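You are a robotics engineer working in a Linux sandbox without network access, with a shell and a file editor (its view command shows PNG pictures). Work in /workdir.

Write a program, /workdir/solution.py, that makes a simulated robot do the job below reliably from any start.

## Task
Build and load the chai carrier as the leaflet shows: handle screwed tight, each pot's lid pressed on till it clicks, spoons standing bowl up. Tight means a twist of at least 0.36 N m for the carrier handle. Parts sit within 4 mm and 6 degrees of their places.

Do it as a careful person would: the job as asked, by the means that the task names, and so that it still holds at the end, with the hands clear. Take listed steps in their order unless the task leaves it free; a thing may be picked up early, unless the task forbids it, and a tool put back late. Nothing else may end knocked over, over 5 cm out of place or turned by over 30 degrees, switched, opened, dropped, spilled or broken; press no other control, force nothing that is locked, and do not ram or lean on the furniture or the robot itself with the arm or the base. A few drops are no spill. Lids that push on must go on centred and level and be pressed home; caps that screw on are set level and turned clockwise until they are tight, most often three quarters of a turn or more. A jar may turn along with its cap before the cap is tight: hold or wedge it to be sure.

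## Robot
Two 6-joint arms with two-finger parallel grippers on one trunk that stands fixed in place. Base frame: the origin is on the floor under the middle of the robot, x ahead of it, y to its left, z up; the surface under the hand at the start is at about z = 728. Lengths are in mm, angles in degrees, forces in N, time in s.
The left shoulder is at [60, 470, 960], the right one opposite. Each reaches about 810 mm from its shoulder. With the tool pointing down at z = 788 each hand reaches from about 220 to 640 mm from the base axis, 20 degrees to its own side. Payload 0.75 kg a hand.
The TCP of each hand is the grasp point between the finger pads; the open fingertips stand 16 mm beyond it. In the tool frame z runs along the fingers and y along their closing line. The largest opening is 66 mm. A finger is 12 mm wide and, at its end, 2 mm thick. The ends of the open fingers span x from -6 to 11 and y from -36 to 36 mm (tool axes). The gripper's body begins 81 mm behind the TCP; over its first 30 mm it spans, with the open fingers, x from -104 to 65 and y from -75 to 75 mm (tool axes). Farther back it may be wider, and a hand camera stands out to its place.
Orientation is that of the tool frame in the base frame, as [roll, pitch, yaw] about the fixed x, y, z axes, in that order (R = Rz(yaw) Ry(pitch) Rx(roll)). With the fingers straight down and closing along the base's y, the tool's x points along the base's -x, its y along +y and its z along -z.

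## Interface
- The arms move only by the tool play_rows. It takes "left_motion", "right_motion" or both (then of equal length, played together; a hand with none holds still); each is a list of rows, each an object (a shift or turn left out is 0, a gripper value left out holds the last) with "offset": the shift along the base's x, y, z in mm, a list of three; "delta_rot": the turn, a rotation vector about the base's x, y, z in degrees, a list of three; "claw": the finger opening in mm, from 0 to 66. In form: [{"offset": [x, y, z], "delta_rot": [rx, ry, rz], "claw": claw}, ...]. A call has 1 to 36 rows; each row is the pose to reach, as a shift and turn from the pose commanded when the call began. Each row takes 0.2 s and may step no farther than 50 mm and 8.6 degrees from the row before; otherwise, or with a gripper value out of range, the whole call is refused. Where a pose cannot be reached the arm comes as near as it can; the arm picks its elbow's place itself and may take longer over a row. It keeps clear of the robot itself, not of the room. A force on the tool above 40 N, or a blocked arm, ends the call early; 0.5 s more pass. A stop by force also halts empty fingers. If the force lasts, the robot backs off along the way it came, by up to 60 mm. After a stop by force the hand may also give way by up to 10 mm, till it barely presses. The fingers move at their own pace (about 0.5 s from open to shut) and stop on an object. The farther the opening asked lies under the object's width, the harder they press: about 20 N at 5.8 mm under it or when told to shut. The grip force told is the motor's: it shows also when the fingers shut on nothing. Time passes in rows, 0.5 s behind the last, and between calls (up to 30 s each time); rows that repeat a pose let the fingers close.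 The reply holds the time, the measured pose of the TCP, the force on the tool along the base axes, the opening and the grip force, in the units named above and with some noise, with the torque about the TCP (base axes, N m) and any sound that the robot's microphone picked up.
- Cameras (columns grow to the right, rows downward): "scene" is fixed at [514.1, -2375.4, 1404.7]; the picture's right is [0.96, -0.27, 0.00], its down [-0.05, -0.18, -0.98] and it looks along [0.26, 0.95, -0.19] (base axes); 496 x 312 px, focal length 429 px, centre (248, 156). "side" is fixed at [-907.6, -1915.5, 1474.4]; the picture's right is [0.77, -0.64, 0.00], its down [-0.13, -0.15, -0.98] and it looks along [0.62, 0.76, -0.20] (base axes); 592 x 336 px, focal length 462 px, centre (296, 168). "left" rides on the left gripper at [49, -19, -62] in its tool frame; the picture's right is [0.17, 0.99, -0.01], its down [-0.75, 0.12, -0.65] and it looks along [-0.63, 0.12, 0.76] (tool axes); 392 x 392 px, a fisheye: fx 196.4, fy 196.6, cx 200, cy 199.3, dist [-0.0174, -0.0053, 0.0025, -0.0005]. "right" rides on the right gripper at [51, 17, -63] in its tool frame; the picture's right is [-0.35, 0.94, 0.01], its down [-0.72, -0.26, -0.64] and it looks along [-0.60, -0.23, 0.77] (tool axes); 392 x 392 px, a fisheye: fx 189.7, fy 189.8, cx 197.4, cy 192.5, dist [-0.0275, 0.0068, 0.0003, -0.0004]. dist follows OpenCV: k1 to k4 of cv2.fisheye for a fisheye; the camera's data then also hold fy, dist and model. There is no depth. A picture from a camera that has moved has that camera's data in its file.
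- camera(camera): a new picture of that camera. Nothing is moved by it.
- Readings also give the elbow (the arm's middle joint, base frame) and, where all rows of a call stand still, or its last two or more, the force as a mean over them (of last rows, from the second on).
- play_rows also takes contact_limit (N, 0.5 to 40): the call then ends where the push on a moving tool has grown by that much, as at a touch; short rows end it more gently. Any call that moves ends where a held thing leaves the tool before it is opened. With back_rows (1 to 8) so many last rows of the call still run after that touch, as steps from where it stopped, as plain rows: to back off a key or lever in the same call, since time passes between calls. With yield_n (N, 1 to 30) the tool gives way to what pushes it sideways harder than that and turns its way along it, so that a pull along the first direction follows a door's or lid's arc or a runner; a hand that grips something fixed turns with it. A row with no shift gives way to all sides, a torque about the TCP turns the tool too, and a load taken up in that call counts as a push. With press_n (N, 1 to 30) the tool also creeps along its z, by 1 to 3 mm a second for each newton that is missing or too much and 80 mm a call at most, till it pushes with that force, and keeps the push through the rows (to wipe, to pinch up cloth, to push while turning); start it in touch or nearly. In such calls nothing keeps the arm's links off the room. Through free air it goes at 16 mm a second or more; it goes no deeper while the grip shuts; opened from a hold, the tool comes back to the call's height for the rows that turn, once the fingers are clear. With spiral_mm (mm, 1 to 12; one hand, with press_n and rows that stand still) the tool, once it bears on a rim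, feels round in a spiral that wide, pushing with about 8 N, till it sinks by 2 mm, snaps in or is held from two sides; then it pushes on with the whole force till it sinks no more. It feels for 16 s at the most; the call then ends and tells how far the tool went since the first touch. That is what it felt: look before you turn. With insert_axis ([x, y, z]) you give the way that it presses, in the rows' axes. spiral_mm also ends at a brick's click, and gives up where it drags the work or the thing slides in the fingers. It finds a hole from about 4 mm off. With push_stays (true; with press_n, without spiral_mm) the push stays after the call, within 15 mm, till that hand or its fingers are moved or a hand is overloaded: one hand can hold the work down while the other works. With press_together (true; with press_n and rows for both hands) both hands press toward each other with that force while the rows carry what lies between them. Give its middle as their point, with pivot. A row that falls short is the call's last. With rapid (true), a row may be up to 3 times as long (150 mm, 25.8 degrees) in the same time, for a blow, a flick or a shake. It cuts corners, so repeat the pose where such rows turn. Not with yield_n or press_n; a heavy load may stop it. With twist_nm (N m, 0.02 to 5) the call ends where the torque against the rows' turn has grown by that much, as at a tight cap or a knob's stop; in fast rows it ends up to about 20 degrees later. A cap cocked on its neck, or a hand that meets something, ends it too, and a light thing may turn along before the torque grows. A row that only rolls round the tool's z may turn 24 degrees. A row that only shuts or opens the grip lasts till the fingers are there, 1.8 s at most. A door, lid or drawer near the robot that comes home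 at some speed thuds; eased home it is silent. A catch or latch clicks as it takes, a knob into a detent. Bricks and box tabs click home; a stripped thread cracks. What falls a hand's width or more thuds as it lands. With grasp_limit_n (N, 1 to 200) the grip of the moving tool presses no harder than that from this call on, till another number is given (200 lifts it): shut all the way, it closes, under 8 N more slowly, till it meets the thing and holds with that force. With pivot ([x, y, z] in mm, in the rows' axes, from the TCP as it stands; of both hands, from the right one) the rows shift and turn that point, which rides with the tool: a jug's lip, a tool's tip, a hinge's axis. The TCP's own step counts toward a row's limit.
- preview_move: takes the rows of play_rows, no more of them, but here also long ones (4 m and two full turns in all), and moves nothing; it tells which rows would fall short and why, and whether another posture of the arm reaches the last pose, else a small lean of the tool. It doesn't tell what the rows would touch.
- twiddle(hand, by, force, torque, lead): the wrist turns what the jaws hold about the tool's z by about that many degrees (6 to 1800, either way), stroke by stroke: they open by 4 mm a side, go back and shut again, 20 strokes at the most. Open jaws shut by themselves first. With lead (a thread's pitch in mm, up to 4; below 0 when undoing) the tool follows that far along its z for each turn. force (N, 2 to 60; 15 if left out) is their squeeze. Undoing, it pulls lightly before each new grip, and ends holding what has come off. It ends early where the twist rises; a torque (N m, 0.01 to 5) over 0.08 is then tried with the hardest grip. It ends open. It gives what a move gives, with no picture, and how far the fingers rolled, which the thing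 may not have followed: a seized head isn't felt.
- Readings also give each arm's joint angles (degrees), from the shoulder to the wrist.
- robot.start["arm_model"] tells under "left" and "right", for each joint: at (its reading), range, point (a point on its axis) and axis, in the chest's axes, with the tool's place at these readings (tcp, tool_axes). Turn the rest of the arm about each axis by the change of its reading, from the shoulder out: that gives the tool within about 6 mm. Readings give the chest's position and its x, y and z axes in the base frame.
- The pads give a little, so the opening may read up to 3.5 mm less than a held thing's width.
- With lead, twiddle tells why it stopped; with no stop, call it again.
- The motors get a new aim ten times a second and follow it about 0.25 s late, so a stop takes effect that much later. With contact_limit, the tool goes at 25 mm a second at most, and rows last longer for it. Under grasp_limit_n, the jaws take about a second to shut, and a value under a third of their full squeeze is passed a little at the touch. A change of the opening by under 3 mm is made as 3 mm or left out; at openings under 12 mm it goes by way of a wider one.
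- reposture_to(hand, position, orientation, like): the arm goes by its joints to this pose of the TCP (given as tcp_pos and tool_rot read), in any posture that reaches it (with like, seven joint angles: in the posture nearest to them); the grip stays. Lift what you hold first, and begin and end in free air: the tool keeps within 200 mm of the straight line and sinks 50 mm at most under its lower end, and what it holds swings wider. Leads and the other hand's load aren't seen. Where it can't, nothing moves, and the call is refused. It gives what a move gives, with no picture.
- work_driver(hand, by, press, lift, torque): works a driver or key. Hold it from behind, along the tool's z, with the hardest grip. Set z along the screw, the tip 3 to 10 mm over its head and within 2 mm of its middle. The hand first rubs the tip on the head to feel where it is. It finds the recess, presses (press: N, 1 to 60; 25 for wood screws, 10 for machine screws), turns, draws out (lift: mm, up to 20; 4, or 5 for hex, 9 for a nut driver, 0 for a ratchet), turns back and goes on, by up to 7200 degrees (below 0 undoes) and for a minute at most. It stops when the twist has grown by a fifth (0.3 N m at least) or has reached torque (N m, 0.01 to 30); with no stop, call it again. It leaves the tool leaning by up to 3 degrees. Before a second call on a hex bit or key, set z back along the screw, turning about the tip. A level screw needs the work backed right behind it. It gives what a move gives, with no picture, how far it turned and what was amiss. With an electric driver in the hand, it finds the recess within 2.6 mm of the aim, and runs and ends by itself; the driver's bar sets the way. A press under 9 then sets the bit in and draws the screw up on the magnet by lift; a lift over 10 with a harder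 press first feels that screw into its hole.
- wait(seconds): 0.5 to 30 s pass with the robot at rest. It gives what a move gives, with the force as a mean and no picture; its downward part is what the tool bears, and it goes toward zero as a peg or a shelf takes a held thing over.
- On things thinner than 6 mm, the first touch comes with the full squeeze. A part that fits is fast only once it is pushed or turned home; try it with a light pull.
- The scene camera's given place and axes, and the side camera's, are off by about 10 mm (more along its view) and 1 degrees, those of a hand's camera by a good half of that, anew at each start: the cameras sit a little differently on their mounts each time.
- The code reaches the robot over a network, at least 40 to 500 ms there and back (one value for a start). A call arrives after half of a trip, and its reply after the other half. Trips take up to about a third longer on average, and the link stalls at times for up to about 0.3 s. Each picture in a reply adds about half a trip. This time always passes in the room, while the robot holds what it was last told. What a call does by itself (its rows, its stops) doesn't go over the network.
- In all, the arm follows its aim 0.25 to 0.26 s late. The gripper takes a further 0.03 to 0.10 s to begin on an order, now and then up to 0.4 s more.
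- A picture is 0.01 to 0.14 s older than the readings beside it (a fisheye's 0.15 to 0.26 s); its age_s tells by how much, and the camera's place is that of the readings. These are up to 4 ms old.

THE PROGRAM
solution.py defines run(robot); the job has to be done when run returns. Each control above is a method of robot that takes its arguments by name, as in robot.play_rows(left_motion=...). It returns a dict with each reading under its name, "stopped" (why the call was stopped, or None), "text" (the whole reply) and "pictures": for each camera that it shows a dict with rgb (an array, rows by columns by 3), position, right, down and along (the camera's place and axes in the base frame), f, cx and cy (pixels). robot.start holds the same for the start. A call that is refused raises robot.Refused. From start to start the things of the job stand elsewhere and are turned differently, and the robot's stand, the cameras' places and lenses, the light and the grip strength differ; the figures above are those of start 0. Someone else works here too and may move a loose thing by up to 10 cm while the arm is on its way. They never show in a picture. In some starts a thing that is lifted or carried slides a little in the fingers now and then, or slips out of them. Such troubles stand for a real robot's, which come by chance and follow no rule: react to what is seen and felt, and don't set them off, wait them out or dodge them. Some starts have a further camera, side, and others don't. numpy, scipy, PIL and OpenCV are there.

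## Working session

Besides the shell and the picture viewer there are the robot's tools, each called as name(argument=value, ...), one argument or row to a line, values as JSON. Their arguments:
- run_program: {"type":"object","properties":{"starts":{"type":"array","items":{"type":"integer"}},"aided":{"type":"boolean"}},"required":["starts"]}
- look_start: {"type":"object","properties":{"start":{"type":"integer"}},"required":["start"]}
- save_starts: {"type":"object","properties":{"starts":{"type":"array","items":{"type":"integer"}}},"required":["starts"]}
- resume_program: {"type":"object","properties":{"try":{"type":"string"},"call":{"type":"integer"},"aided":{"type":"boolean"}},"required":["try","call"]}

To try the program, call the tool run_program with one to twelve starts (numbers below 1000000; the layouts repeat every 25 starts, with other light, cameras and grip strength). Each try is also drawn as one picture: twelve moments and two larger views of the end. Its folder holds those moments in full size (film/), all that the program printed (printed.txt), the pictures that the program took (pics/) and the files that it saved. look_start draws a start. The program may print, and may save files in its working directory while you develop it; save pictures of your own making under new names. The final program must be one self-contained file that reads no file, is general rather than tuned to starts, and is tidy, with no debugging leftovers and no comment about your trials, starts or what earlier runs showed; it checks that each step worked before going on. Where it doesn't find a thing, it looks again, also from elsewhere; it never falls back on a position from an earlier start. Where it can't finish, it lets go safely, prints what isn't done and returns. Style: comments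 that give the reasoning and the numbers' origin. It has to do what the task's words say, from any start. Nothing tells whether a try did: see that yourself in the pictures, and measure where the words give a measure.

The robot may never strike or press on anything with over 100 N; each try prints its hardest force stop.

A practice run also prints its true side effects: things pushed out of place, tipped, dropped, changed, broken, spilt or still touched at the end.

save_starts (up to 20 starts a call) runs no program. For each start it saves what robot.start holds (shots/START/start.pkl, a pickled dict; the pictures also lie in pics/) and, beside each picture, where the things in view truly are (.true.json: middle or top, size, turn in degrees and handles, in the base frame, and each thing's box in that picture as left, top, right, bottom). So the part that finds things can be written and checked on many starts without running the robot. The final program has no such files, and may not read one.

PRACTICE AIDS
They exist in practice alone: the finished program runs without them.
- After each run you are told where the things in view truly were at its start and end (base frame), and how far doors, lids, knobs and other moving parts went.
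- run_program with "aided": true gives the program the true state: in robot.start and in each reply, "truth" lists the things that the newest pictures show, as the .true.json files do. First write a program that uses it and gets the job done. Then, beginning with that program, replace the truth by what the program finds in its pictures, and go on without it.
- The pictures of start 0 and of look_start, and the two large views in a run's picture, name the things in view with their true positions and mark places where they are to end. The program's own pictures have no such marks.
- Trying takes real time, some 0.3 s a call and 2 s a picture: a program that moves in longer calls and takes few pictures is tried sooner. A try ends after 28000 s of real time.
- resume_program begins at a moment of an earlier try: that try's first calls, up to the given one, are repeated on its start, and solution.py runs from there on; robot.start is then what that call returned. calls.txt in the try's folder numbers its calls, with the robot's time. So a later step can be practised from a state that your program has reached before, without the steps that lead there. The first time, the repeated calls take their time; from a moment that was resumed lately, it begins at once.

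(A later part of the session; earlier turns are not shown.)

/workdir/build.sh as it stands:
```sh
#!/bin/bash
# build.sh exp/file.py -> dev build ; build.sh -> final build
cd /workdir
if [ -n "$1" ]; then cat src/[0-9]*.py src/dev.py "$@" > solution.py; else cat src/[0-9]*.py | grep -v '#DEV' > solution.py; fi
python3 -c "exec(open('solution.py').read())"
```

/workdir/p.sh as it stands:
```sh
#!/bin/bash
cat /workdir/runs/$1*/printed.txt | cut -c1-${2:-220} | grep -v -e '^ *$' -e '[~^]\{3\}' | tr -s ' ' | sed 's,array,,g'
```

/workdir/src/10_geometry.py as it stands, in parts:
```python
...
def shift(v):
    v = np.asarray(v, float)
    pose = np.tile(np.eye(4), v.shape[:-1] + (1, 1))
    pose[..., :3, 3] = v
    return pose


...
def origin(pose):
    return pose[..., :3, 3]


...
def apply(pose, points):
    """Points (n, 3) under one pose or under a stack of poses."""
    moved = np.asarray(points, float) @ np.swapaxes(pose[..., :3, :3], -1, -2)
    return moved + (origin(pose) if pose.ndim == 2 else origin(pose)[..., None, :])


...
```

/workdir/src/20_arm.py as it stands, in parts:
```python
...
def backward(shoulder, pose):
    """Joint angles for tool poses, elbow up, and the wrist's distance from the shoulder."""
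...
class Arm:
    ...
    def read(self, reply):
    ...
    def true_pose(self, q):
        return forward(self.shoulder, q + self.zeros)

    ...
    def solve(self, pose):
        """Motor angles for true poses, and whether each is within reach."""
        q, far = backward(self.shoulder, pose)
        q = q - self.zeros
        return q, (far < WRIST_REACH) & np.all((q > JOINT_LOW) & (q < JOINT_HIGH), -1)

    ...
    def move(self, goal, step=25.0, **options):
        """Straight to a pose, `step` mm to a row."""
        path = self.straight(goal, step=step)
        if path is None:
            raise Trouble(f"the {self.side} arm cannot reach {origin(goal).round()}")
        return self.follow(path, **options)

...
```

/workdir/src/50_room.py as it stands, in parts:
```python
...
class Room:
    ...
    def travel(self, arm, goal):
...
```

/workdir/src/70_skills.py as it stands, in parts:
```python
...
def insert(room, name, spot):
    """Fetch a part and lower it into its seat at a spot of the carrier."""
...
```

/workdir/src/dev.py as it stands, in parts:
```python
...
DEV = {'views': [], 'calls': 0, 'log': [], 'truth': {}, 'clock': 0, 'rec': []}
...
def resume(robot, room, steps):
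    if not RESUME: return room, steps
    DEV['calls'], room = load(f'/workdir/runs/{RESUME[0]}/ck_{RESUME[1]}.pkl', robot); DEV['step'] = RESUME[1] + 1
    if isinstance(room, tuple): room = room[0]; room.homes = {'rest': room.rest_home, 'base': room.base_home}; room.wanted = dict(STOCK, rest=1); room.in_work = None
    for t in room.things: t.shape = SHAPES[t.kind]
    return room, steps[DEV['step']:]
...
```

View /workdir/view/a.png

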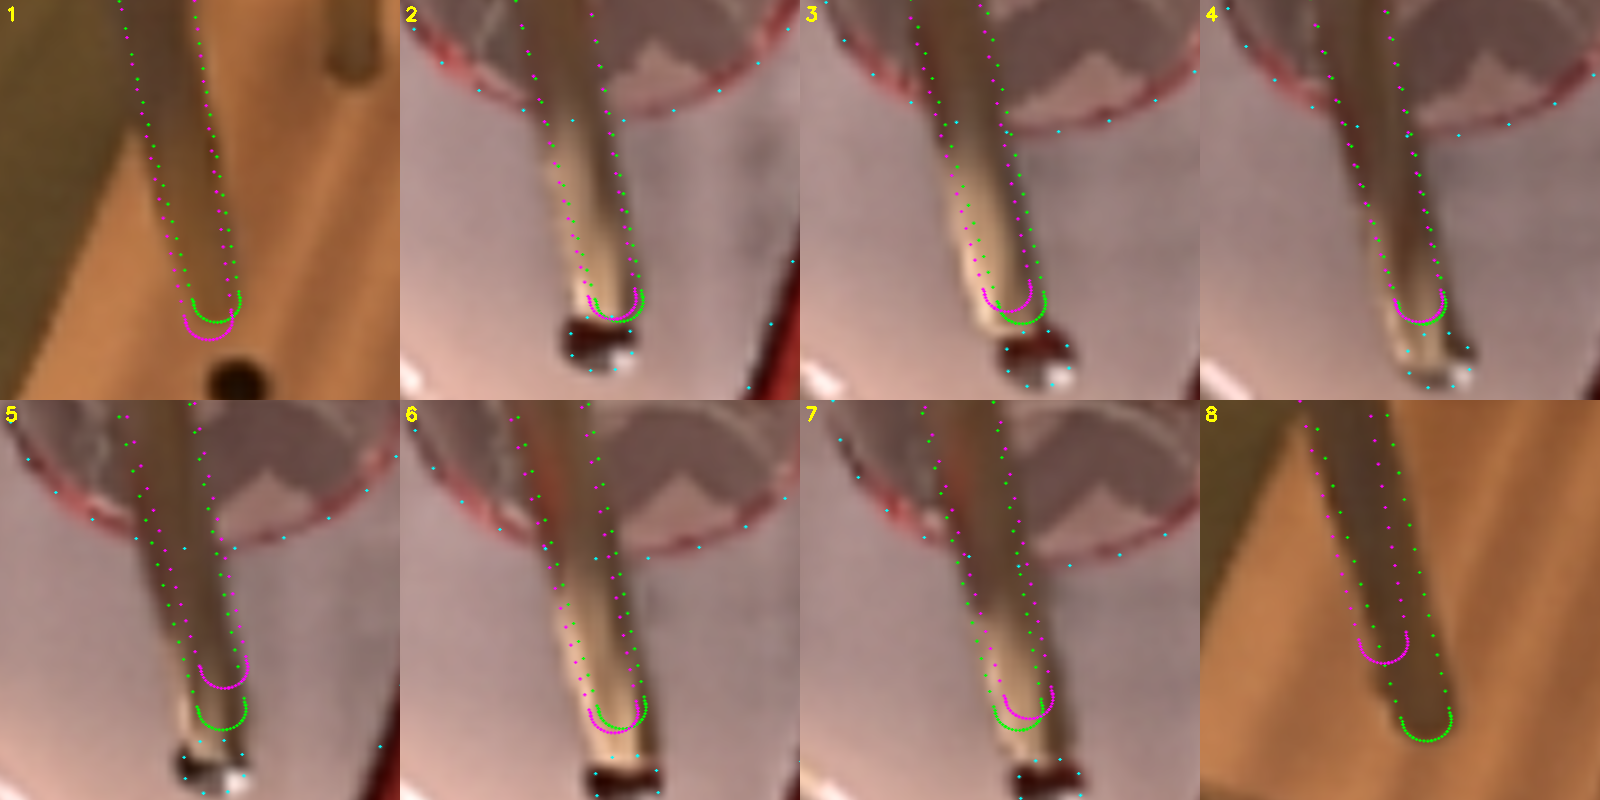

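```bash
cd /workdir && cat > exp/e10.py <<'E'
RESUME=('028_start1',15)
def _run(robot):
    room,_=resume(robot,None,[]);arm=room.arms[1]
    q0=np.array([43.5,50,42.15,18.2,83,-81.]);room.travel(arm,q0);P=arm.true_pose(q0)
    print(arm.reply['right_joint angles'],arm.q)
    rng=np.random.default_rng(0);play=arm.play
    def exact(commands,**o):
        c=commands[-1];q=backward(arm.nominal,c)[0];J=np.array(arm.reply['right_joint angles'])
        like=np.insert(q,2,0)
        arm.read(robot.reposture_to(hand='right',position=origin(c).tolist(),orientation=Rotation.from_matrix(c[:3,:3]).as_euler('xyz',degrees=True).tolist(),like=like.tolist()));arm.command=c
    T=[rng.uniform(-3,3,3) for _ in range(14)]+[3*Z,-2*Z]*6
    for mode in ('rows','exact'):
        arm.play=play if mode=='rows' else exact;E=[];t0=DEV['clock']
        for t in T:
            g=shift(t)@P;arm.move(g);E.append(np.r_[apply(arm.pose,105*Z)-apply(g,105*Z),10*(arm.q-arm.solve(g)[0]),arm.sense])
        E=np.array(E);print(mode,(DEV['clock']-t0)/len(T),'random',E[:14,:9].std(0),'taps',E[15::2,:9].mean(0),E[15::2,:9].std(0));print(E[:18])
E
./build.sh exp/e10.py
```

```text
(no output)
```

resume_program(
  try="028_start1",
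  call=651,
  aided=true,
)

```text
start 1: the program ran to its end; ended at 1039 s after 53 calls; force stops 0; side effects: chai handle is still touched; picture: runs/033_start1/film.png
truly, at the start (base frame, mm): carrier base middle [566.0, -40.0, 757.0], turned -84.0 degrees; spacer sleeve middle [516.0, -291.0, 746.0], turned -34.0 degrees; ring plate middle [379.0, -43.0, 746.0], turned 92.0 degrees; cutting glass middle [344.0, 206.0, 771.0], turned -131.0 degrees; cutting glass middle [715.0, -369.0, 771.0], turned -26.0 degrees; cutting glass middle [532.0, 194.0, 771.0], turned 2.0 degrees; cutting glass middle [480.0, 296.0, 771.0], turned -136.0 degrees; cutting glass middle [419.0, -254.0, 771.0], turned -137.0 degrees; cutting glass middle [610.0, 317.0, 771.0], turned 9.0 degrees; white sugar pot middle [645.0, 257.0, 764.0], turned -180.0 degrees; green fennel pot middle [300.0, 313.0, 764.0], turned -36.0 degrees; stirring spoon middle [345.0, -321.0, 795.0], turned -37.0 degrees; stirring spoon middle [352.0, -362.0, 795.0], turned -47.0 degrees; carrier handle middle [347.0, -403.0, 740.0], turned 73.0 degrees; white pot lid middle [477.0, -378.0, 742.0], turned -88.0 degrees; green pot lid middle [654.0, -319.0, 742.0], turned 172.0 degrees
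truly, at the end (base frame, mm): carrier base middle [380.0, -29.0, 757.0], turned -89.0 degrees; ring plate middle [380.0, -29.0, 769.0], turned 91.0 degrees; cutting glass middle [339.0, 21.0, 776.0], turned 60.0 degrees; cutting glass middle [422.0, -77.0, 776.0], turned 84.0 degrees; cutting glass middle [419.0, 21.0, 776.0], turned -137.0 degrees; cutting glass middle [417.0, 99.0, 776.0], turned -164.0 degrees; cutting glass middle [341.0, -78.0, 776.0], turned 64.0 degrees; cutting glass middle [338.0, 97.0, 776.0], turned -11.0 degrees; white sugar pot middle [424.0, -157.0, 769.0], turned 118.0 degrees; green fennel pot middle [343.0, -160.0, 769.0], turned 15.0 degrees; stirring spoon middle [345.0, -319.0, 795.0], turned -37.0 degrees; stirring spoon middle [352.0, -361.0, 795.0], turned -47.0 degrees; carrier handle middle [380.0, -29.0, 841.0], turned -168.0 degrees; white pot lid middle [424.0, -157.0, 808.0], turned -51.0 degrees; green pot lid middle [343.0, -160.0, 808.0], turned -97.0 degrees; plate rest middle [559.0, 20.0, 737.0], turned -84.0 degrees
```

```bash
cd /workdir && ./p.sh 033 200 | head -70
```

```text
[43.3, 49.9, 0.0, 42.5, 18.3, 82.9, -81.3] [ 43.2 49.9 42.6 18.4 82.9 -81.4]
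rows 0.9461538461538427 random [0.7 1.2 1.6 0.6 2.6 5.2 1.1 3. 2.6] taps [-0.4 0.3 0.8 0.4 -2.9 4.2 0.2 -2.6 0.3] [1.5 1.2 1.8 0.1 3.2 5.3 0.6 5.7 1.9]
[[-0.2 -3.2 -3.3 -1. -1.5 8.3 -2.2 -2.9 2. 1. 1. 1. -1. -1. -1. ]
 [ 0.6 -3.4 -2.6 -1.3 2.9 -1.9 -3.3 4.3 4.6 1. 1. -1. 1. 1. 1. ]
 [ 1. 0.4 0.9 -0.2 -1.1 0.5 -0.5 -1.7 2.3 -1. 1. -1. 1. 1. -1. ]
 [ 0.8 -0.9 -0.3 -0.7 0.1 0.1 -1. 0.1 0.5 -1. 1. -1. 1. 1. -1. ]
 [ 0.2 -1.6 -1.4 -0.9 -3.4 8.9 -0.7 -5.1 -3.1 -1. -1. 1. 1. -1. -1. ]
 [ 1.2 -1.6 -0.8 -2. -0.3 2.1 0.3 -0.9 -2.3 1. 1. -1. 1. 1. 1. ]
 [ 0.6 1.5 2.4 0.3 0.5 -5.2 0.6 2.2 -0.2 1. -1. 1. 1. -1. -1. ]
 [ 0.6 -0.8 2.4 -1.5 -1.9 -0.7 1. 2.3 -1.5 1. -1. -1. 1. 1. 1. ]
 [ 1. -0.9 1. -1.6 -5.1 8.1 0.7 -5.1 0.7 -1. 1. -1. 1. 1. 1. ]
 [-0.2 -0.7 -0.2 -0.4 -1.6 3.3 0. -1.3 2.4 1. 1. -1. 1. 1. 1. ]
 [-1.7 -2.5 0.4 -0.3 -7.9 13.9 -0.4 -4.2 -4.8 1. -1. 1. 1. -1. -1. ]
 [ 0. -1.4 -0.9 -0.9 -4.5 10.3 0.1 -5.9 0.4 1. 1. -1. 1. 1. 1. ]
 [ 0.9 -1.4 -0.3 -1.5 -2.6 5.4 -0. -3. 0.9 1. 1. -1. 1. 1. 1. ]
 [-0.1 -1.4 -0.5 -1. -3.7 8. 0.3 -3.8 -4.1 1. -1. 1. 1. -1. -1. ]
 [-2.1 -1.9 -1.2 -0.2 -5.4 12.6 0.7 -4.2 -3.2 1. 1. -1. 1. 1. 1. ]
 [ 1.1 1.3 1.2 0.3 -5.8 9.1 0.2 -9.4 0.3 1. 1. -1. 1. -1. 1. ]
 [-1.4 -0.6 -0.9 0.5 -4.5 10.3 0.1 -5.4 1.8 1. 1. -1. 1. 1. 1. ]
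 [ 1.9 2.2 3.3 0.4 -5. 3.7 -0.1 -6.7 -1.8 1. 1. -1. 1. -1. -1. ]]
exact 0.7884615384615384 random [1. 0.9 1.6 0.6 2.2 3.7 0.7 2.8 1.2] taps [-1.2 -0.9 -0.6 -0. 1. -0.7 0.3 3.1 -0. ] [0.6 0.6 1.2 0.7 2. 3.3 1. 2.3 2.5]
[[-0.6 -1.4 -0.5 0. 2.7 -4.9 -1.4 6. -0.1 -1. 1. -1. -1. 1. -1. ]
 [ 2.6 -0. 1.5 -0.9 -0.8 -1.7 -1.7 -1.3 1.2 1. -1. -1. -1. 1. 1. ]
 [-1.3 -0.6 -0. 0.2 0.6 -1.2 0.5 3.3 -1.3 -1. 1. -1. 1. 1. -1. ]
 [ 1.2 1. 0.2 0.1 2.4 -5. -0.4 0.7 1.2 -1. 1. -1. 1. -1. -1. ]
 [ 0.2 0.3 -0.4 0.1 1.4 -1.8 0. 0.4 1.4 -1. -1. 1. 1. -1. -1. ]
 [ 0.6 -2.3 1.1 -1.7 -1.4 0.3 -0.8 3. 1.9 1. -1. 1. 1. -1. 1. ]
 [ 0.6 1. 4.3 0.8 -6. 3.2 -0.9 -2.5 2.7 1. -1. 1. 1. -1. -1. ]
 [ 0.1 -0.4 2.6 0.1 -1.3 -2.9 -1.1 4. -0.2 1. 1. -1. 1. 1. 1. ]
 [-1. -0.8 -0.9 0.4 -0.7 2.7 -0.7 0.1 1.1 -1. 1. -1. 1. 1. 1. ]
 [-1. -0.7 -0.9 0.1 -2.7 6.7 0.2 -3. 0.1 -1. 1. -1. 1. 1. 1. ]
 [-0.6 -1.1 -1.3 -0. -1.7 5.4 -0.7 -2.4 -0. -1. -1. 1. 1. -1. -1. ]
 [-0.4 -1.5 1.7 -0.5 -1.9 -0. -0.7 3.7 -0.6 -1. 1. -1. 1. 1. 1. ]
 [-0.9 -1. -0.9 -0.2 -2.6 6.5 0.3 -2.5 -1. 1. 1. -1. 1. 1. 1. ]
 [-0.2 0.5 1.6 0. -2.1 1.2 0.9 -0.5 -1.5 1. -1. 1. 1. -1. -1. ]
 [-1.5 0.3 -0.4 1.8 -2.5 5.1 -1. -2.7 1.3 1. 1. -1. -1. 1. 1. ]
 [-0.9 -1.8 -2. -0.5 0.2 3.1 -0.3 0.5 -1.4 -1. 1. 1. 1. -1. -1. ]
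 [-1.1 -2.1 -5.3 -0.8 3.6 2.8 0.1 -0.1 2.2 -1. 1. -1. 1. 1. 1. ]
 [-0. -1.3 -1.4 -1.2 2.6 -2.3 0.6 3. -0.3 -1. -1. 1. 1. -1. -1. ]]
real 41 cpu 1
```

```bash
cd /workdir && ls && wc -l src/* && cat build.sh && cat src/10_geometry.py src/20_arm.py
```

```text
build.sh
exp
p.sh
pics
q.sh
runs
shots
solution.py
src
start0
tools
view
   124 src/10_geometry.py
   210 src/20_arm.py
   228 src/30_view.py
   180 src/35_shapes.py
   140 src/40_calib.py
   179 src/45_find.py
   199 src/50_room.py
   142 src/55_survey.py
   149 src/60_plan.py
   266 src/70_skills.py
   166 src/80_job.py
    58 src/90_run.py
    86 src/dev.py
  2127 total
#!/bin/bash
# build.sh exp/file.py -> dev build ; build.sh -> final build
cd /workdir
if [ -n "$1" ]; then cat src/[0-9]*.py src/dev.py "$@" > solution.py; else cat src/[0-9]*.py | grep -v '#DEV' > solution.py; fi
python3 -c "exec(open('solution.py').read())"
import copy
import functools

import cv2
import numpy as np
from scipy import ndimage
from scipy.linalg import block_diag
from scipy.optimize import least_squares
from scipy.spatial import ConvexHull
from scipy.spatial.distance import cdist
from scipy.spatial.transform import Rotation

# --------------------------------------------------------------------------------------
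# Geometry. Poses are 4x4 matrices, lengths mm, angles degrees; all helpers broadcast.
# --------------------------------------------------------------------------------------
X, Y, Z = np.eye(3)


def norm(v):
    return np.linalg.norm(v, axis=-1)


def unit(v):
    return v / (norm(v)[..., None] + 1e-12)


def wrap(angle, period=360.0):
    return (angle + period / 2) % period - period / 2


def bearing(v):
    """Direction of a vector seen from above."""
    return np.degrees(np.arctan2(v[..., 1], v[..., 0]))


def heading(angle):
    """Level unit vector with that bearing."""
    a = np.radians(angle)
    return np.stack([np.cos(a), np.sin(a), 0 * a], -1)


def shift(v):
    v = np.asarray(v, float)
    pose = np.tile(np.eye(4), v.shape[:-1] + (1, 1))
    pose[..., :3, 3] = v
    return pose


def turn(axis, angle):
    """Turn about the x, y or z axis (0, 1, 2)."""
    a = np.radians(angle)
    i, j = (axis + 1) % 3, (axis + 2) % 3
    pose = np.tile(np.eye(4), np.shape(a) + (1, 1))
    pose[..., i, i] = pose[..., j, j] = np.cos(a)
    pose[..., j, i] = np.sin(a)
    pose[..., i, j] = -np.sin(a)
    return pose


def twist(v):
    """Pose from six numbers: a shift and a rotation vector."""
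    pose = shift(v[:3])
    pose[:3, :3] = cv2.Rodrigues(np.radians(np.asarray(v[3:], float)))[0]
    return pose


def untwist(pose):
    return np.r_[pose[:3, 3], Rotation.from_matrix(pose[:3, :3]).as_rotvec(degrees=True)]


def inv(pose):
    return np.linalg.inv(pose)


def origin(pose):
    return pose[..., :3, 3]


def axis_of(pose, index=2):
    return pose[..., :3, index]


def lean(pose):
    """Angle between a pose's z axis and the vertical."""
    return np.degrees(np.arccos(np.clip(pose[..., 2, 2], -1, 1)))


def apply(pose, points):
    """Points (n, 3) under one pose or under a stack of poses."""
    moved = np.asarray(points, float) @ np.swapaxes(pose[..., :3, :3], -1, -2)
    return moved + (origin(pose) if pose.ndim == 2 else origin(pose)[..., None, :])


def frame(point, z_axis, x_hint):
    """Pose at a point with the given z axis and its x axis as near the hint as can be."""
    z = unit(np.asarray(z_axis, float))
    y = unit(np.cross(z, x_hint))
    pose = shift(point)
    pose[:3, :3] = np.c_[np.cross(y, z), y, z]
    return pose


def between(a, b, part):
    return a @ twist(untwist(inv(a) @ b) * part)


def aimed(point, azimuth, tilt, roll=0.0):
    """Tool pose whose fingers point `tilt` off straight down, toward `azimuth`.
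    Without roll the closing line is level and the hand's camera is underneath."""
    return shift(point) @ turn(2, azimuth) @ turn(1, 180.0 - np.asarray(tilt)) @ turn(2, roll)


def slopes_of(function, values, step=0.01):
    """A function's value and its derivatives, the latter along a new last axis."""
    nudged = [function(values + step * row) for row in np.eye(len(values))]
    here = function(values)
    return here, np.stack([(n - here) / step for n in nudged], -1)


def combos(*ranges):
    """Every combination of the ranges' values, as one flat array per range."""
    return [g.ravel().astype(float) for g in np.meshgrid(*ranges, indexing="ij")]


# --------------------------------------------------------------------------------------
# The arms.
# --------------------------------------------------------------------------------------
# Link sizes, read off robot.start["arm_model"]: the upper arm is cranked by 60 in 300.
UPPER_ARM = np.array([60.0, 0.0, 300.0])
FOREARM, HAND = 300.0, 199.7
# The wrist reaches 606 from the shoulder; stopping short keeps the elbow clearly bent.
WRIST_REACH = 598.0
# The model's joint ranges, less a margin where the job can spare it. The wrist always stays
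# bent one way, since it has to whirl round to pass through straight.
JOINT_LOW = np.array([-150.0, -60.0, 25.0, -168.0, 9.0, -168.0])
JOINT_HIGH = np.array([150.0, 70.0, 165.0, 168.0, 122.0, 168.0])
JOINT_STIFFNESS = np.array([95, 145, 230, 70, 110, 27])  # N m per radian, from pushes on the table
WIDE_OPEN = 66.0


class Trouble(Exception):
    """A step did not work out; the message says what was seen or felt."""


def forward(shoulder, q):
    """Tool pose for joint angles (..., 6)."""
    q = np.moveaxis(np.asarray(q), -1, 0)
    return (shoulder @ turn(2, q[0]) @ turn(1, q[1]) @ shift(UPPER_ARM) @ turn(1, q[2])
            @ shift(FOREARM * Z) @ turn(2, q[3]) @ turn(1, q[4]) @ turn(2, q[5])
            @ shift(HAND * Z))


def backward(shoulder, pose):
    """Joint angles for tool poses, elbow up, and the wrist's distance from the shoulder."""
    pose = inv(shoulder) @ pose
    wrist = origin(pose) - HAND * axis_of(pose)
    far, upper = norm(wrist), norm(UPPER_ARM)
    crank = np.arctan2(UPPER_ARM[0], UPPER_ARM[2])
    bend = np.arccos(np.clip((far**2 - upper**2 - FOREARM**2) / (2 * upper * FOREARM), -1, 1))
    rise = np.arctan2(FOREARM * np.sin(bend), upper + FOREARM * np.cos(bend))
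    q0 = bearing(wrist)
    q1 = np.degrees(np.arctan2(norm(wrist[..., :2]), wrist[..., 2]) - rise - crank)
    q2 = np.degrees(bend + crank)
    m = turn(1, -q1 - q2) @ turn(2, -q0) @ pose
    q5 = np.degrees(np.arctan2(m[..., 2, 1], -m[..., 2, 0]))
    return np.stack([q0, q1, q2, bearing(axis_of(m)), lean(m), q5], -1), far


def trails(q):
    """Reading minus command of each joint after it has moved down its scale (first row) or
    up it (second row). Measured in free air; the shoulder's share grows as it leans out."""
    out = np.sin(np.radians(q[1]))
    sag = np.array([0, 0.92 + out, 0.42, 0, 0, 0])
    friction = np.array([0.15, 0.92 + 0.52 * out, 0.38, 0.2, 0.26, 0.15])
    return np.array([sag + friction, sag - friction])


class Arm:
    """One arm: turns true poses into rows, and readings into true poses."""

    def __init__(self, robot, side):
        self.robot, self.side = robot, side
        self.sign = 1 if side == "left" else -1
        start = robot.start
        self.nominal = shift(np.add(start["arm_model"][side]["point"][1], start["chest position"]))
        # What calibration corrects: the shoulder's place, the joints' zeros, the camera.
        self.shoulder, self.zeros = self.nominal, np.zeros(6)
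        self.heard = ""  # the sounds during this arm's moves
        self.read(start)
        self.told_mount = inv(self.reading) @ told_pose(start["pictures"][side])
        self.mount, self.mount_firmness = self.told_mount, None
        self.extra_trail = np.zeros((2, 6))
        self.guess_command()
        self.lens_radius = self.grey = None
        # The thing in the fingers, its pose and width there, and the pose it was taken from.
        self.held = self.in_hand = self.held_width = self.taken_from = None

    def read(self, reply):
        self.reply = reply
        self.heard += reply.get("heard") or ""
        self.reading = shift(reply[self.side + "_tcp_pos"])
        self.reading[:3, :3] = Rotation.from_euler(
            "xyz", reply[self.side + "_tool_rot"], degrees=True).as_matrix()
        self.width = reply[self.side + "_gripper_width"]
        # The told joint angles come in tenths of a degree, a millimetre at the hand.
        self.q = backward(self.nominal, self.reading)[0]

    def true_pose(self, q):
        return forward(self.shoulder, q + self.zeros)

    @property
    def pose(self):
        return self.true_pose(self.q)

    def solve(self, pose):
        """Motor angles for true poses, and whether each is within reach."""
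        q, far = backward(self.shoulder, pose)
        q = q - self.zeros
        return q, (far < WRIST_REACH) & np.all((q > JOINT_LOW) & (q < JOINT_HIGH), -1)

    def outward(self, point):
        return bearing(point - origin(self.shoulder))

    def play(self, commands, claw=None, **options):
        """Send commanded poses as rows. Tells why the robot stopped early, if it did."""
        poses = [self.command]
        for pose in commands:  # split what exceeds a row's 50 mm or 8.6 degrees
            last, step = poses[-1], untwist(inv(poses[-1]) @ pose)
            parts = int(max(norm(step[:3]) / 48, norm(step[3:]) / 8.2)) + 1
            poses += [between(last, pose, (i + 1) / parts) for i in range(parts)]
        for first in range(1, len(poses), 20):  # 20 rows turn less than half a turn
            chunk, rows = poses[first:first + 20], []
            for pose in chunk:
                rows.append({"offset": (origin(pose) - origin(self.command)).tolist(),
                             "delta_rot": untwist(pose @ inv(self.command))[3:].tolist()})
                if claw is not None:
                    rows[-1]["claw"] = float(np.clip(claw, 0, WIDE_OPEN))
            self.read(self.robot.play_rows(**{self.side + "_motion": rows}, **options))
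            self.command = chunk[-1]
            short = [text for key, text in self.reply.items() if "out of reach" in key]
            if self.reply["stopped"] or short:
                self.guess_command()
            if self.held and self.width < 0.55 * self.held_width:
                raise Trouble(f"the {self.let_go().name} has slipped out of the fingers")
            if self.reply["stopped"] or short:
                return self.reply["stopped"] or short[0]
        return None

    def let_go(self):
        """Count the held thing as standing on its own from now on."""
        thing, self.held = self.held, None
        thing.pose = self.pose @ self.in_hand
        return thing

    def guess_command(self):
        """Rows count from the commanded pose, which is not told. At the start and after a
        stop it lies about where the arm stands, less its sag."""
        self.command = forward(self.nominal, self.q - trails(self.q).mean(0))
        self.command_known = False
        self.sense = np.zeros(6)  # the way each joint moved last
        self.effort = 0.0

    def fix_command(self):
        """In free air: make the commanded pose known again by naming it outright."""
        if self.command_known:
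            return
        angles = Rotation.from_matrix(self.command[:3, :3]).as_euler("xyz", degrees=True)
        try:
            self.read(self.robot.reposture_to(
                hand=self.side, position=origin(self.command).tolist(), orientation=angles.tolist(),
                like=list(self.reply[self.side + "_joint angles"])))
        except self.robot.Refused:
            return
        self.command_known = not self.reply["stopped"]

    def aim(self):
        return backward(self.nominal, self.command)[0]

    def follow(self, path, effort=0.0, **options):
        """Go along motor angles, each joint aimed ahead by what it is going to trail, and
        by `effort` more. A joint that need not move keeps its aim; nor is it turned back
        through its whole friction for a trifle."""
        at, aim, aims = self.q.copy(), self.aim() - self.effort, []
        for q in path:
            moves = np.abs(q - at + 0.03 * self.sense) > 0.07
            self.sense[moves] = np.sign(q - at)[moves]
            at[moves] = q[moves]
            aim = np.where(moves, at - np.choose(self.sense > 0, trails(q) + self.extra_trail), aim)
            aims.append(aim + effort)
        self.effort = effort
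        # One more row at the end: the arm follows a quarter of a second late.
        return self.play(forward(self.nominal, aims + aims[-1:]), **options)

    def straight(self, goal, start=None, step=25.0):
        """Motor angles along a straight line to a pose, or None where that leaves the reach."""
        path = [self.q if start is None else start]
        begin = self.true_pose(path[0])
        way = untwist(inv(begin) @ goal)
        count = int(max(norm(way[:3]) / step, norm(way[3:]) / min(step / 2, 6))) + 1
        for i in range(count):
            q, ok = self.solve(begin @ twist(way * (i + 1) / count))
            if not ok or np.abs(q - path[-1]).max() > 30:
                return None
            path.append(q)
        return path[1:]

    def move(self, goal, step=25.0, **options):
        """Straight to a pose, `step` mm to a row."""
        path = self.straight(goal, step=step)
        if path is None:
            raise Trouble(f"the {self.side} arm cannot reach {origin(goal).round()}")
        return self.follow(path, **options)

    def settle(self, goal, within=0.7, tries=5):
        """In free air: repeat a move till the readings say that the hand is there. The
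        motors' aims come in steps, so each try lands anew within about 0.6 mm."""
        wanted = self.solve(goal)[0]
        for _ in range(tries):
            miss, asked = origin(self.pose) - origin(goal), wanted - self.q
            if norm(miss[:2]) < within and abs(miss[2]) < within + 1:
                break
            self.move(goal, step=12.0)
            # Friction differs from place to place: allow for most of what was missed here.
            learnt = 0.5 * np.clip(self.q - wanted, -0.4, 0.4) * np.array([asked < -0.1, asked > 0.1])
            self.extra_trail = np.clip(self.extra_trail + learnt, -0.7, 0.7)

    def grip(self, opening, **options):
        self.play([self.command] * 2, claw=opening, **options)
        return self.width

    def look(self):
        return View(self, self.robot.camera(camera=self.side)["pictures"][self.side])
```

```bash
cd /workdir && cat src/70_skills.py
```

```text
# --------------------------------------------------------------------------------------
# Taking and placing.
# --------------------------------------------------------------------------------------
def check_hold(room, arm):
    """Look how the thing sits in the fingers, and give the picture. Between flat pads it can
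    slide, or swing about the closing line. What hangs from them seldom swings, and one view
    tells its lean poorly; so a slip counts only if clearly more outline fits with it."""
    view, thing = arm.look(), arm.held
    record('prior', view.index, thing.name, view.tool @ arm.in_hand)  #DEV
    slack, slips = (4, 0.8, 4, 1.5, 5, 1.5), [(0, 0), (6, 0), (0, 8), (0, -8), (13, 0), (4, 18), (4, -18)]
    masked, reaches = copy.copy(view), (6, 4, 3, 2, 2)
    if thing.kind == "spoon":  # edge on, it shows only where its tip points; and a hole looks like a tip
        slack, slips, reaches = (0.2, 1, 0.2, 3, 3, 0.3), [(0, swing) for swing in (-4, 4, -8, 8, -13, 13)], (3, 2, 2)
        for hole in [*apply(room.one("block").pose, BLOCK_HOLES + 30 * Z), *apply(room.one("plate").pose, SPOON_HOLES)]:
            masked.clear = masked.clear & 1 - view.cover(ring(hole, 4.5, 8)[:, :3], 1)

    def fitted(slide, swing, slack):
        guess = shift(-slide * Z) @ view.tool @ turn(1, swing) @ arm.in_hand
        return Fit(thing.shape.outline, guess, [masked], slack, reaches, about=view.tool)

    best = fitted(0, 0, (2, 0.8, 2, 0.1, 0.1, 0.1) if thing.kind in ROUND else slack)
    for slip in slips:
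        fit = fitted(*slip, slack)
        margin = max(best.count, 80) * (0.03 if thing.kind in ("plate", "handle") else 0.12)
        if fit.share * fit.count > best.share * best.count + margin:
            best = fit
    note('hold', thing.name, best.share, best.count, untwist(inv(view.tool) @ best.pose @ inv(arm.in_hand)), arm.width)  #DEV
    if best.share > 0.4:
        arm.in_hand = inv(view.tool) @ best.pose
    thing.pose = view.tool @ arm.in_hand
    record('hold', view.index, thing.name, thing.pose)  #DEV
    return view


def look_closely(room, arm, thing):
    """Make sure that a thing is where it is thought to be, and measure it anew."""
    views, slack, about = [arm.look()], None, None
    if thing.stands_in_hole:  # the block shows its place better than the thin spoon does
        block = room.one("block")
        found = refit(block, views, room.resting())
        if found.merit > 1:
            for standing in [spoon for spoon in room.loose("spoon") if spoon.stands_in_hole] + [block]:
                standing.pose = found.pose @ inv(block.pose) @ standing.pose
        slack, about = (0.3, 0.3, 0.3, 1.2, 1.2, 8), apply(thing.pose, 20 * Z)
    found = refit(thing, views, room.resting(), slack, about)
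    if found.merit < 1.4 and not thing.stands_in_hole:
        found = refit_widely(thing, views, room.resting())
    note('seen', thing.name, found.merit, untwist(shift(-thing.middle) @ found.pose @ inv(thing.pose) @ shift(thing.middle)))  #DEV
    record('seen', views[0].index, thing.name, found.pose)  #DEV
    if found.merit < 1:
        raise Trouble(f"the {thing.name} is not where it should be")
    thing.pose = found.pose


def grasp(room, plan):
    """Go to a thing, look once more, and close the fingers on it."""
    thing, arm, grip = plan.thing, plan.arm, plan.grip
    note('PLAN', thing.name, arm.side, plan.final, plan.cost, 180 - lean(thing.pose @ grip), 180 - lean(plan.target @ grip), origin(grip), origin(plan.target))  #DEV
    room.in_work = thing
    if plan.cost == np.inf:
        raise Trouble(f"no hand can get at the {thing.name}")
    if not room.other(arm).held:
        room.park(room.other(arm))
    arm.grip(plan.opening)
    room.travel(arm, arm.solve(thing.pose @ grip @ shift(-BACK * Z))[0])
    look_closely(room, arm, thing)
    goal = thing.pose @ grip
    arm.settle(goal @ shift(-36 * Z), within=1.5)
    arm.move(goal, step=8)
    arm.settle(goal, within=1.2, tries=2)
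    note('at', untwist(inv(goal) @ arm.pose))  #DEV
    if norm(origin(arm.pose) - origin(goal)) > 7:
        raise Trouble(f"the fingers met something on their way to the {thing.name}")
    width = arm.grip(0)
    note('width', width, untwist(inv(goal) @ arm.pose))  #DEV
    if not max(plan.width - 5, 1.5) < width < plan.width + 4:
        raise Trouble(f"the fingers closed to {width} mm on the {thing.name}")
    arm.held, arm.held_width, arm.in_hand, arm.taken_from = thing, width, inv(arm.pose) @ thing.pose, thing.pose
    arm.in_hand[1, 3] = inv(plan.grip)[1, 3]  # the fingers have centred it


def pushing(arm, force):
    """The change of the motors' aims that makes the hand push with a force."""
    slope = slopes_of(lambda q: origin(arm.true_pose(q)), arm.q)[1]
    return np.degrees(np.degrees(force @ slope) / 1000 / JOINT_STIFFNESS)


def enter(arm, rim):
    """Lower what is held through the pose at which it meets the rim of its seat. Where it
    lands on the rim, feel round in widening circles with a light push till it sinks."""
    arm.settle(shift(3.5 * Z) @ rim, within=0.6)
    note('over', origin(arm.pose) - origin(rim))  #DEV
    arm.move(shift(-7 * Z) @ rim, step=2.5)
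    for radius in (1.0, 1.8, 2.6, 3.5, 4.5, None):
        off = origin(arm.pose) - origin(rim)
        note('enter', radius, off, *feel(arm)[:1])  #DEV
        if off[2] < -3.8 or radius is None:
            break
        spots = np.vstack([radius * heading(np.arange(0, 361, 40) + 100 * radius), 0 * Z])
        arm.follow(arm.solve(shift(spots + off[2] * Z) @ rim)[0], effort=pushing(arm, -4 * Z))
    if off[2] > 0:  # it met the rim early, so it hangs that much lower than was thought
        arm.in_hand = inv(arm.pose) @ shift(-(off[2] + 1) * Z) @ arm.pose @ arm.in_hand
    return off[2] < -3.8


def lower(arm, goal):
    """Go down till what is held rests, a little at a time so that nothing is forced. Gives
    how far above the goal the hand has stopped."""
    height = (origin(arm.pose) - origin(goal))[2]
    for aim in np.linspace(height, -3.5, int(abs(height) / 15) + 2)[1:]:
        arm.move(shift(aim * Z) @ goal, step=5)
        height = (origin(arm.pose) - origin(goal))[2]
        if height > aim + 6:
            break
    return height


THREAD_START = PLATE_SEAT + 5  # the handle drops this far onto the stud before it has to be turned
# How far above its seat a part meets the rim of the hole, the stud, or the pot.
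ENTRY = {"glass": PLATE_SEAT - TRAY_FLOOR, "pot": PLATE_SEAT - TRAY_FLOOR, "spoon": PLATE_SEAT - 6,
         "sleeve": STUD_TOP - TRAY_FLOOR, "plate": STUD_TOP - PLATE_SEAT + 3, "handle": STUD_TOP - THREAD_START, "lid": 8}


def best_place(room, arm, targets):
    """Which of the targets suits the way that the thing is held."""
    costs = rate(room, arm, arm.held, targets, room.obstacles())[:, 0]
    if costs.min(initial=np.inf) == np.inf:
        raise Trouble(f"the {arm.held.name} cannot be placed as it is held")
    return targets[costs.argmin()]


def hover(room, arm, seat):
    """Bring what is held over its seat, and look at both. Gives the hand's pose for the seat."""
    base, entry = room.one("base"), ENTRY[arm.held.kind]
    above = 22 if arm.held.kind == "spoon" else 14  # its tip has to show clear of the hole
    room.travel(arm, arm.solve(shift((entry + above) * Z) @ base.pose @ seat @ inv(arm.in_hand))[0])
    view = check_hold(room, arm)
    if not locate_carrier(room, [view], origin(seat) + entry * Z):
        raise Trouble("the carrier is not where it was")
    record('carrier', view.index, 'base' if room.one('plate').seat is None else 'plate', base.pose if room.one('plate').seat is None else room.one('plate').pose)  #DEV
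    return base.pose @ seat @ inv(arm.in_hand)


def release(arm):
    """Open a little and draw the fingers back, as far as the arm can."""
    if arm.held:
        arm.let_go()
    arm.grip(arm.width + 12)
    for back in (BACK, BACK * 0.7, BACK * 0.4):
        path = arm.straight(arm.pose @ shift(-back * Z), step=10)
        if path:
            arm.follow(path)
            break


def pick(room, plan):
    grasp(room, plan)
    plan.arm.move(shift(STROKE[plan.thing.kind] * Z) @ plan.arm.pose, step=10)
    check_hold(room, plan.arm)


# Where the hand aims at each try at a hole: twice where it is seen, then round about that.
AIMS = [0 * Z, 0 * Z, *(2.2 * heading(np.array([0, 180, 90, 270])))]


def put_down(room, arm, target):
    """Set what is held on the table, or a spoon back into its block."""
    thing = arm.held
    depth = 30 * (thing.kind == "spoon" and lean(target) < 20)
    for aim in AIMS if depth else AIMS[:1]:
        room.travel(arm, arm.solve(shift((depth + 20) * Z) @ target @ inv(arm.in_hand))[0])
        check_hold(room, arm)
        goal = shift(aim) @ target @ inv(arm.in_hand)
        down = (not depth or enter(arm, shift(depth * Z) @ goal)) and lower(arm, goal) < 7
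        note('put', origin(arm.pose) - origin(goal))  #DEV
        if down:
            release(arm)
            thing.pose = target
            return look_closely(room, arm, thing)
        arm.move(shift(20 * Z) @ arm.pose, step=10)
    raise Trouble(f"something is in the way of the {thing.name}")


def fetch(room, thing, seats):
    """Take a part, by way of other spots if need be, in a grip that suits one of the seats.
    Gives the arm and that seat."""
    base = room.one("base")
    for _ in range(4):
        plan = Plan(room, thing, base.pose @ seats, relay=thing.kind != "plate")
        if plan.final:
            pick(room, plan)
            return plan.arm, inv(base.pose) @ best_place(room, plan.arm, base.pose @ seats)
        if thing.stands_in_hole:
            spin = inv(thing.pose) @ plan.target
            grasp(room, plan)
            plan.arm.move(thing.pose @ spin @ inv(plan.arm.in_hand))
            release(plan.arm)
        else:
            pick(room, plan)
            put_down(room, plan.arm, plan.target)
    raise Trouble(f"no grip on the {thing.name} leads to its place")


def choose(room, name, targets):
    """Of like parts that suit the targets about equally, one from the right: the glasses'
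    holes that are left for later are hard to reach from there."""
    loose = room.loose(name)
    if not loose:
        raise Trouble(f"no loose {name} is to be seen")
    return loose[0] if len(loose) == 1 else min(
        loose, key=lambda thing: min(Plan(room, thing, targets).cost, 9) + thing.middle[1] / 200)


def insert(room, name, spot):
    """Fetch a part and lower it into its seat at a spot of the carrier."""
    if any(thing.seat is not None and norm(origin(thing.seat) - spot) < 1 for thing in room.all(name)):
        return
    seats = shift(spot) @ (HALF_TURN if name == "plate" else ANY_TURN)
    thing = choose(room, name, room.one("base").pose @ seats)
    arm, seat = fetch(room, thing, seats)
    for aim in AIMS:
        goal = shift(aim) @ hover(room, arm, seat)
        rim = shift(ENTRY[thing.kind] * Z) @ goal
        if thing.kind == "lid":
            home = press_on(arm, goal)
        else:
            home = enter(arm, rim) and lower(arm, goal) < max(3.5, 0.2 * ENTRY[thing.kind])
        note('down', home, origin(arm.pose) - origin(goal), rel(thing.kind, spot))  #DEV
        if home:
            thing.seat = seat
            release(arm)
            return inspect(room, thing, [arm.look()])
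        arm.move(shift(14 * Z) @ rim, step=8)
    raise Trouble(f"the {thing.name} does not go into its place")


def press_on(arm, goal):
    """Set a lid on its pot, and press ever harder till it snaps home, which takes 25 N at most."""
    arm.settle(shift(12 * Z) @ goal, within=0.6)
    note('over', origin(arm.pose) - origin(goal))  #DEV
    arm.heard = ""
    arm.move(shift(-2 * Z) @ goal, step=2.5)
    for more in (5, 10, 15, 20, 25, None):
        note('press', more, origin(arm.pose) - origin(goal), *feel(arm)[:2])  #DEV
        snapped = "snap" in arm.heard or "click" in arm.heard
        if snapped or more is None or arm.reply[arm.side + "_wrist_force"][2] > 32:
            break
        arm.follow([arm.q], effort=pushing(arm, -more * Z))
    arm.follow([arm.q])
    return snapped


def inspect(room, thing, views):
    """Make sure that a part which was felt to go home also sits in its seat, within the
    task's 4 mm and 6 degrees. One that is clearly seen out of it counts as loose again."""
    locate_carrier(room, views, origin(thing.seat))
    thing.pose = room.one("base").pose @ thing.seat
    seated = refit(thing, views, room.resting(), (0.5, 0.5, 0.5, 0.3, 0.3, 10), reaches=(3, 2))
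    found = refit(thing, views, room.resting(), (5, 5, 5, 4, 4, 10))
    note('INSPECT', thing.name, seated.merit, found.merit, found.in_view, found.middle - thing.middle, lean(found.pose), rel(thing.kind, origin(thing.seat)))  #DEV
    record('seen', views[0].index, thing.name, found.pose)  #DEV
    if found.merit > max(1.2, 1.6 * seated.merit) and (norm(found.middle - thing.middle) > 4 or lean(found.pose) > 6):
        thing.pose, thing.seat = found.pose, None
        raise Trouble(f"the {thing.name} does not sit in its place")
```

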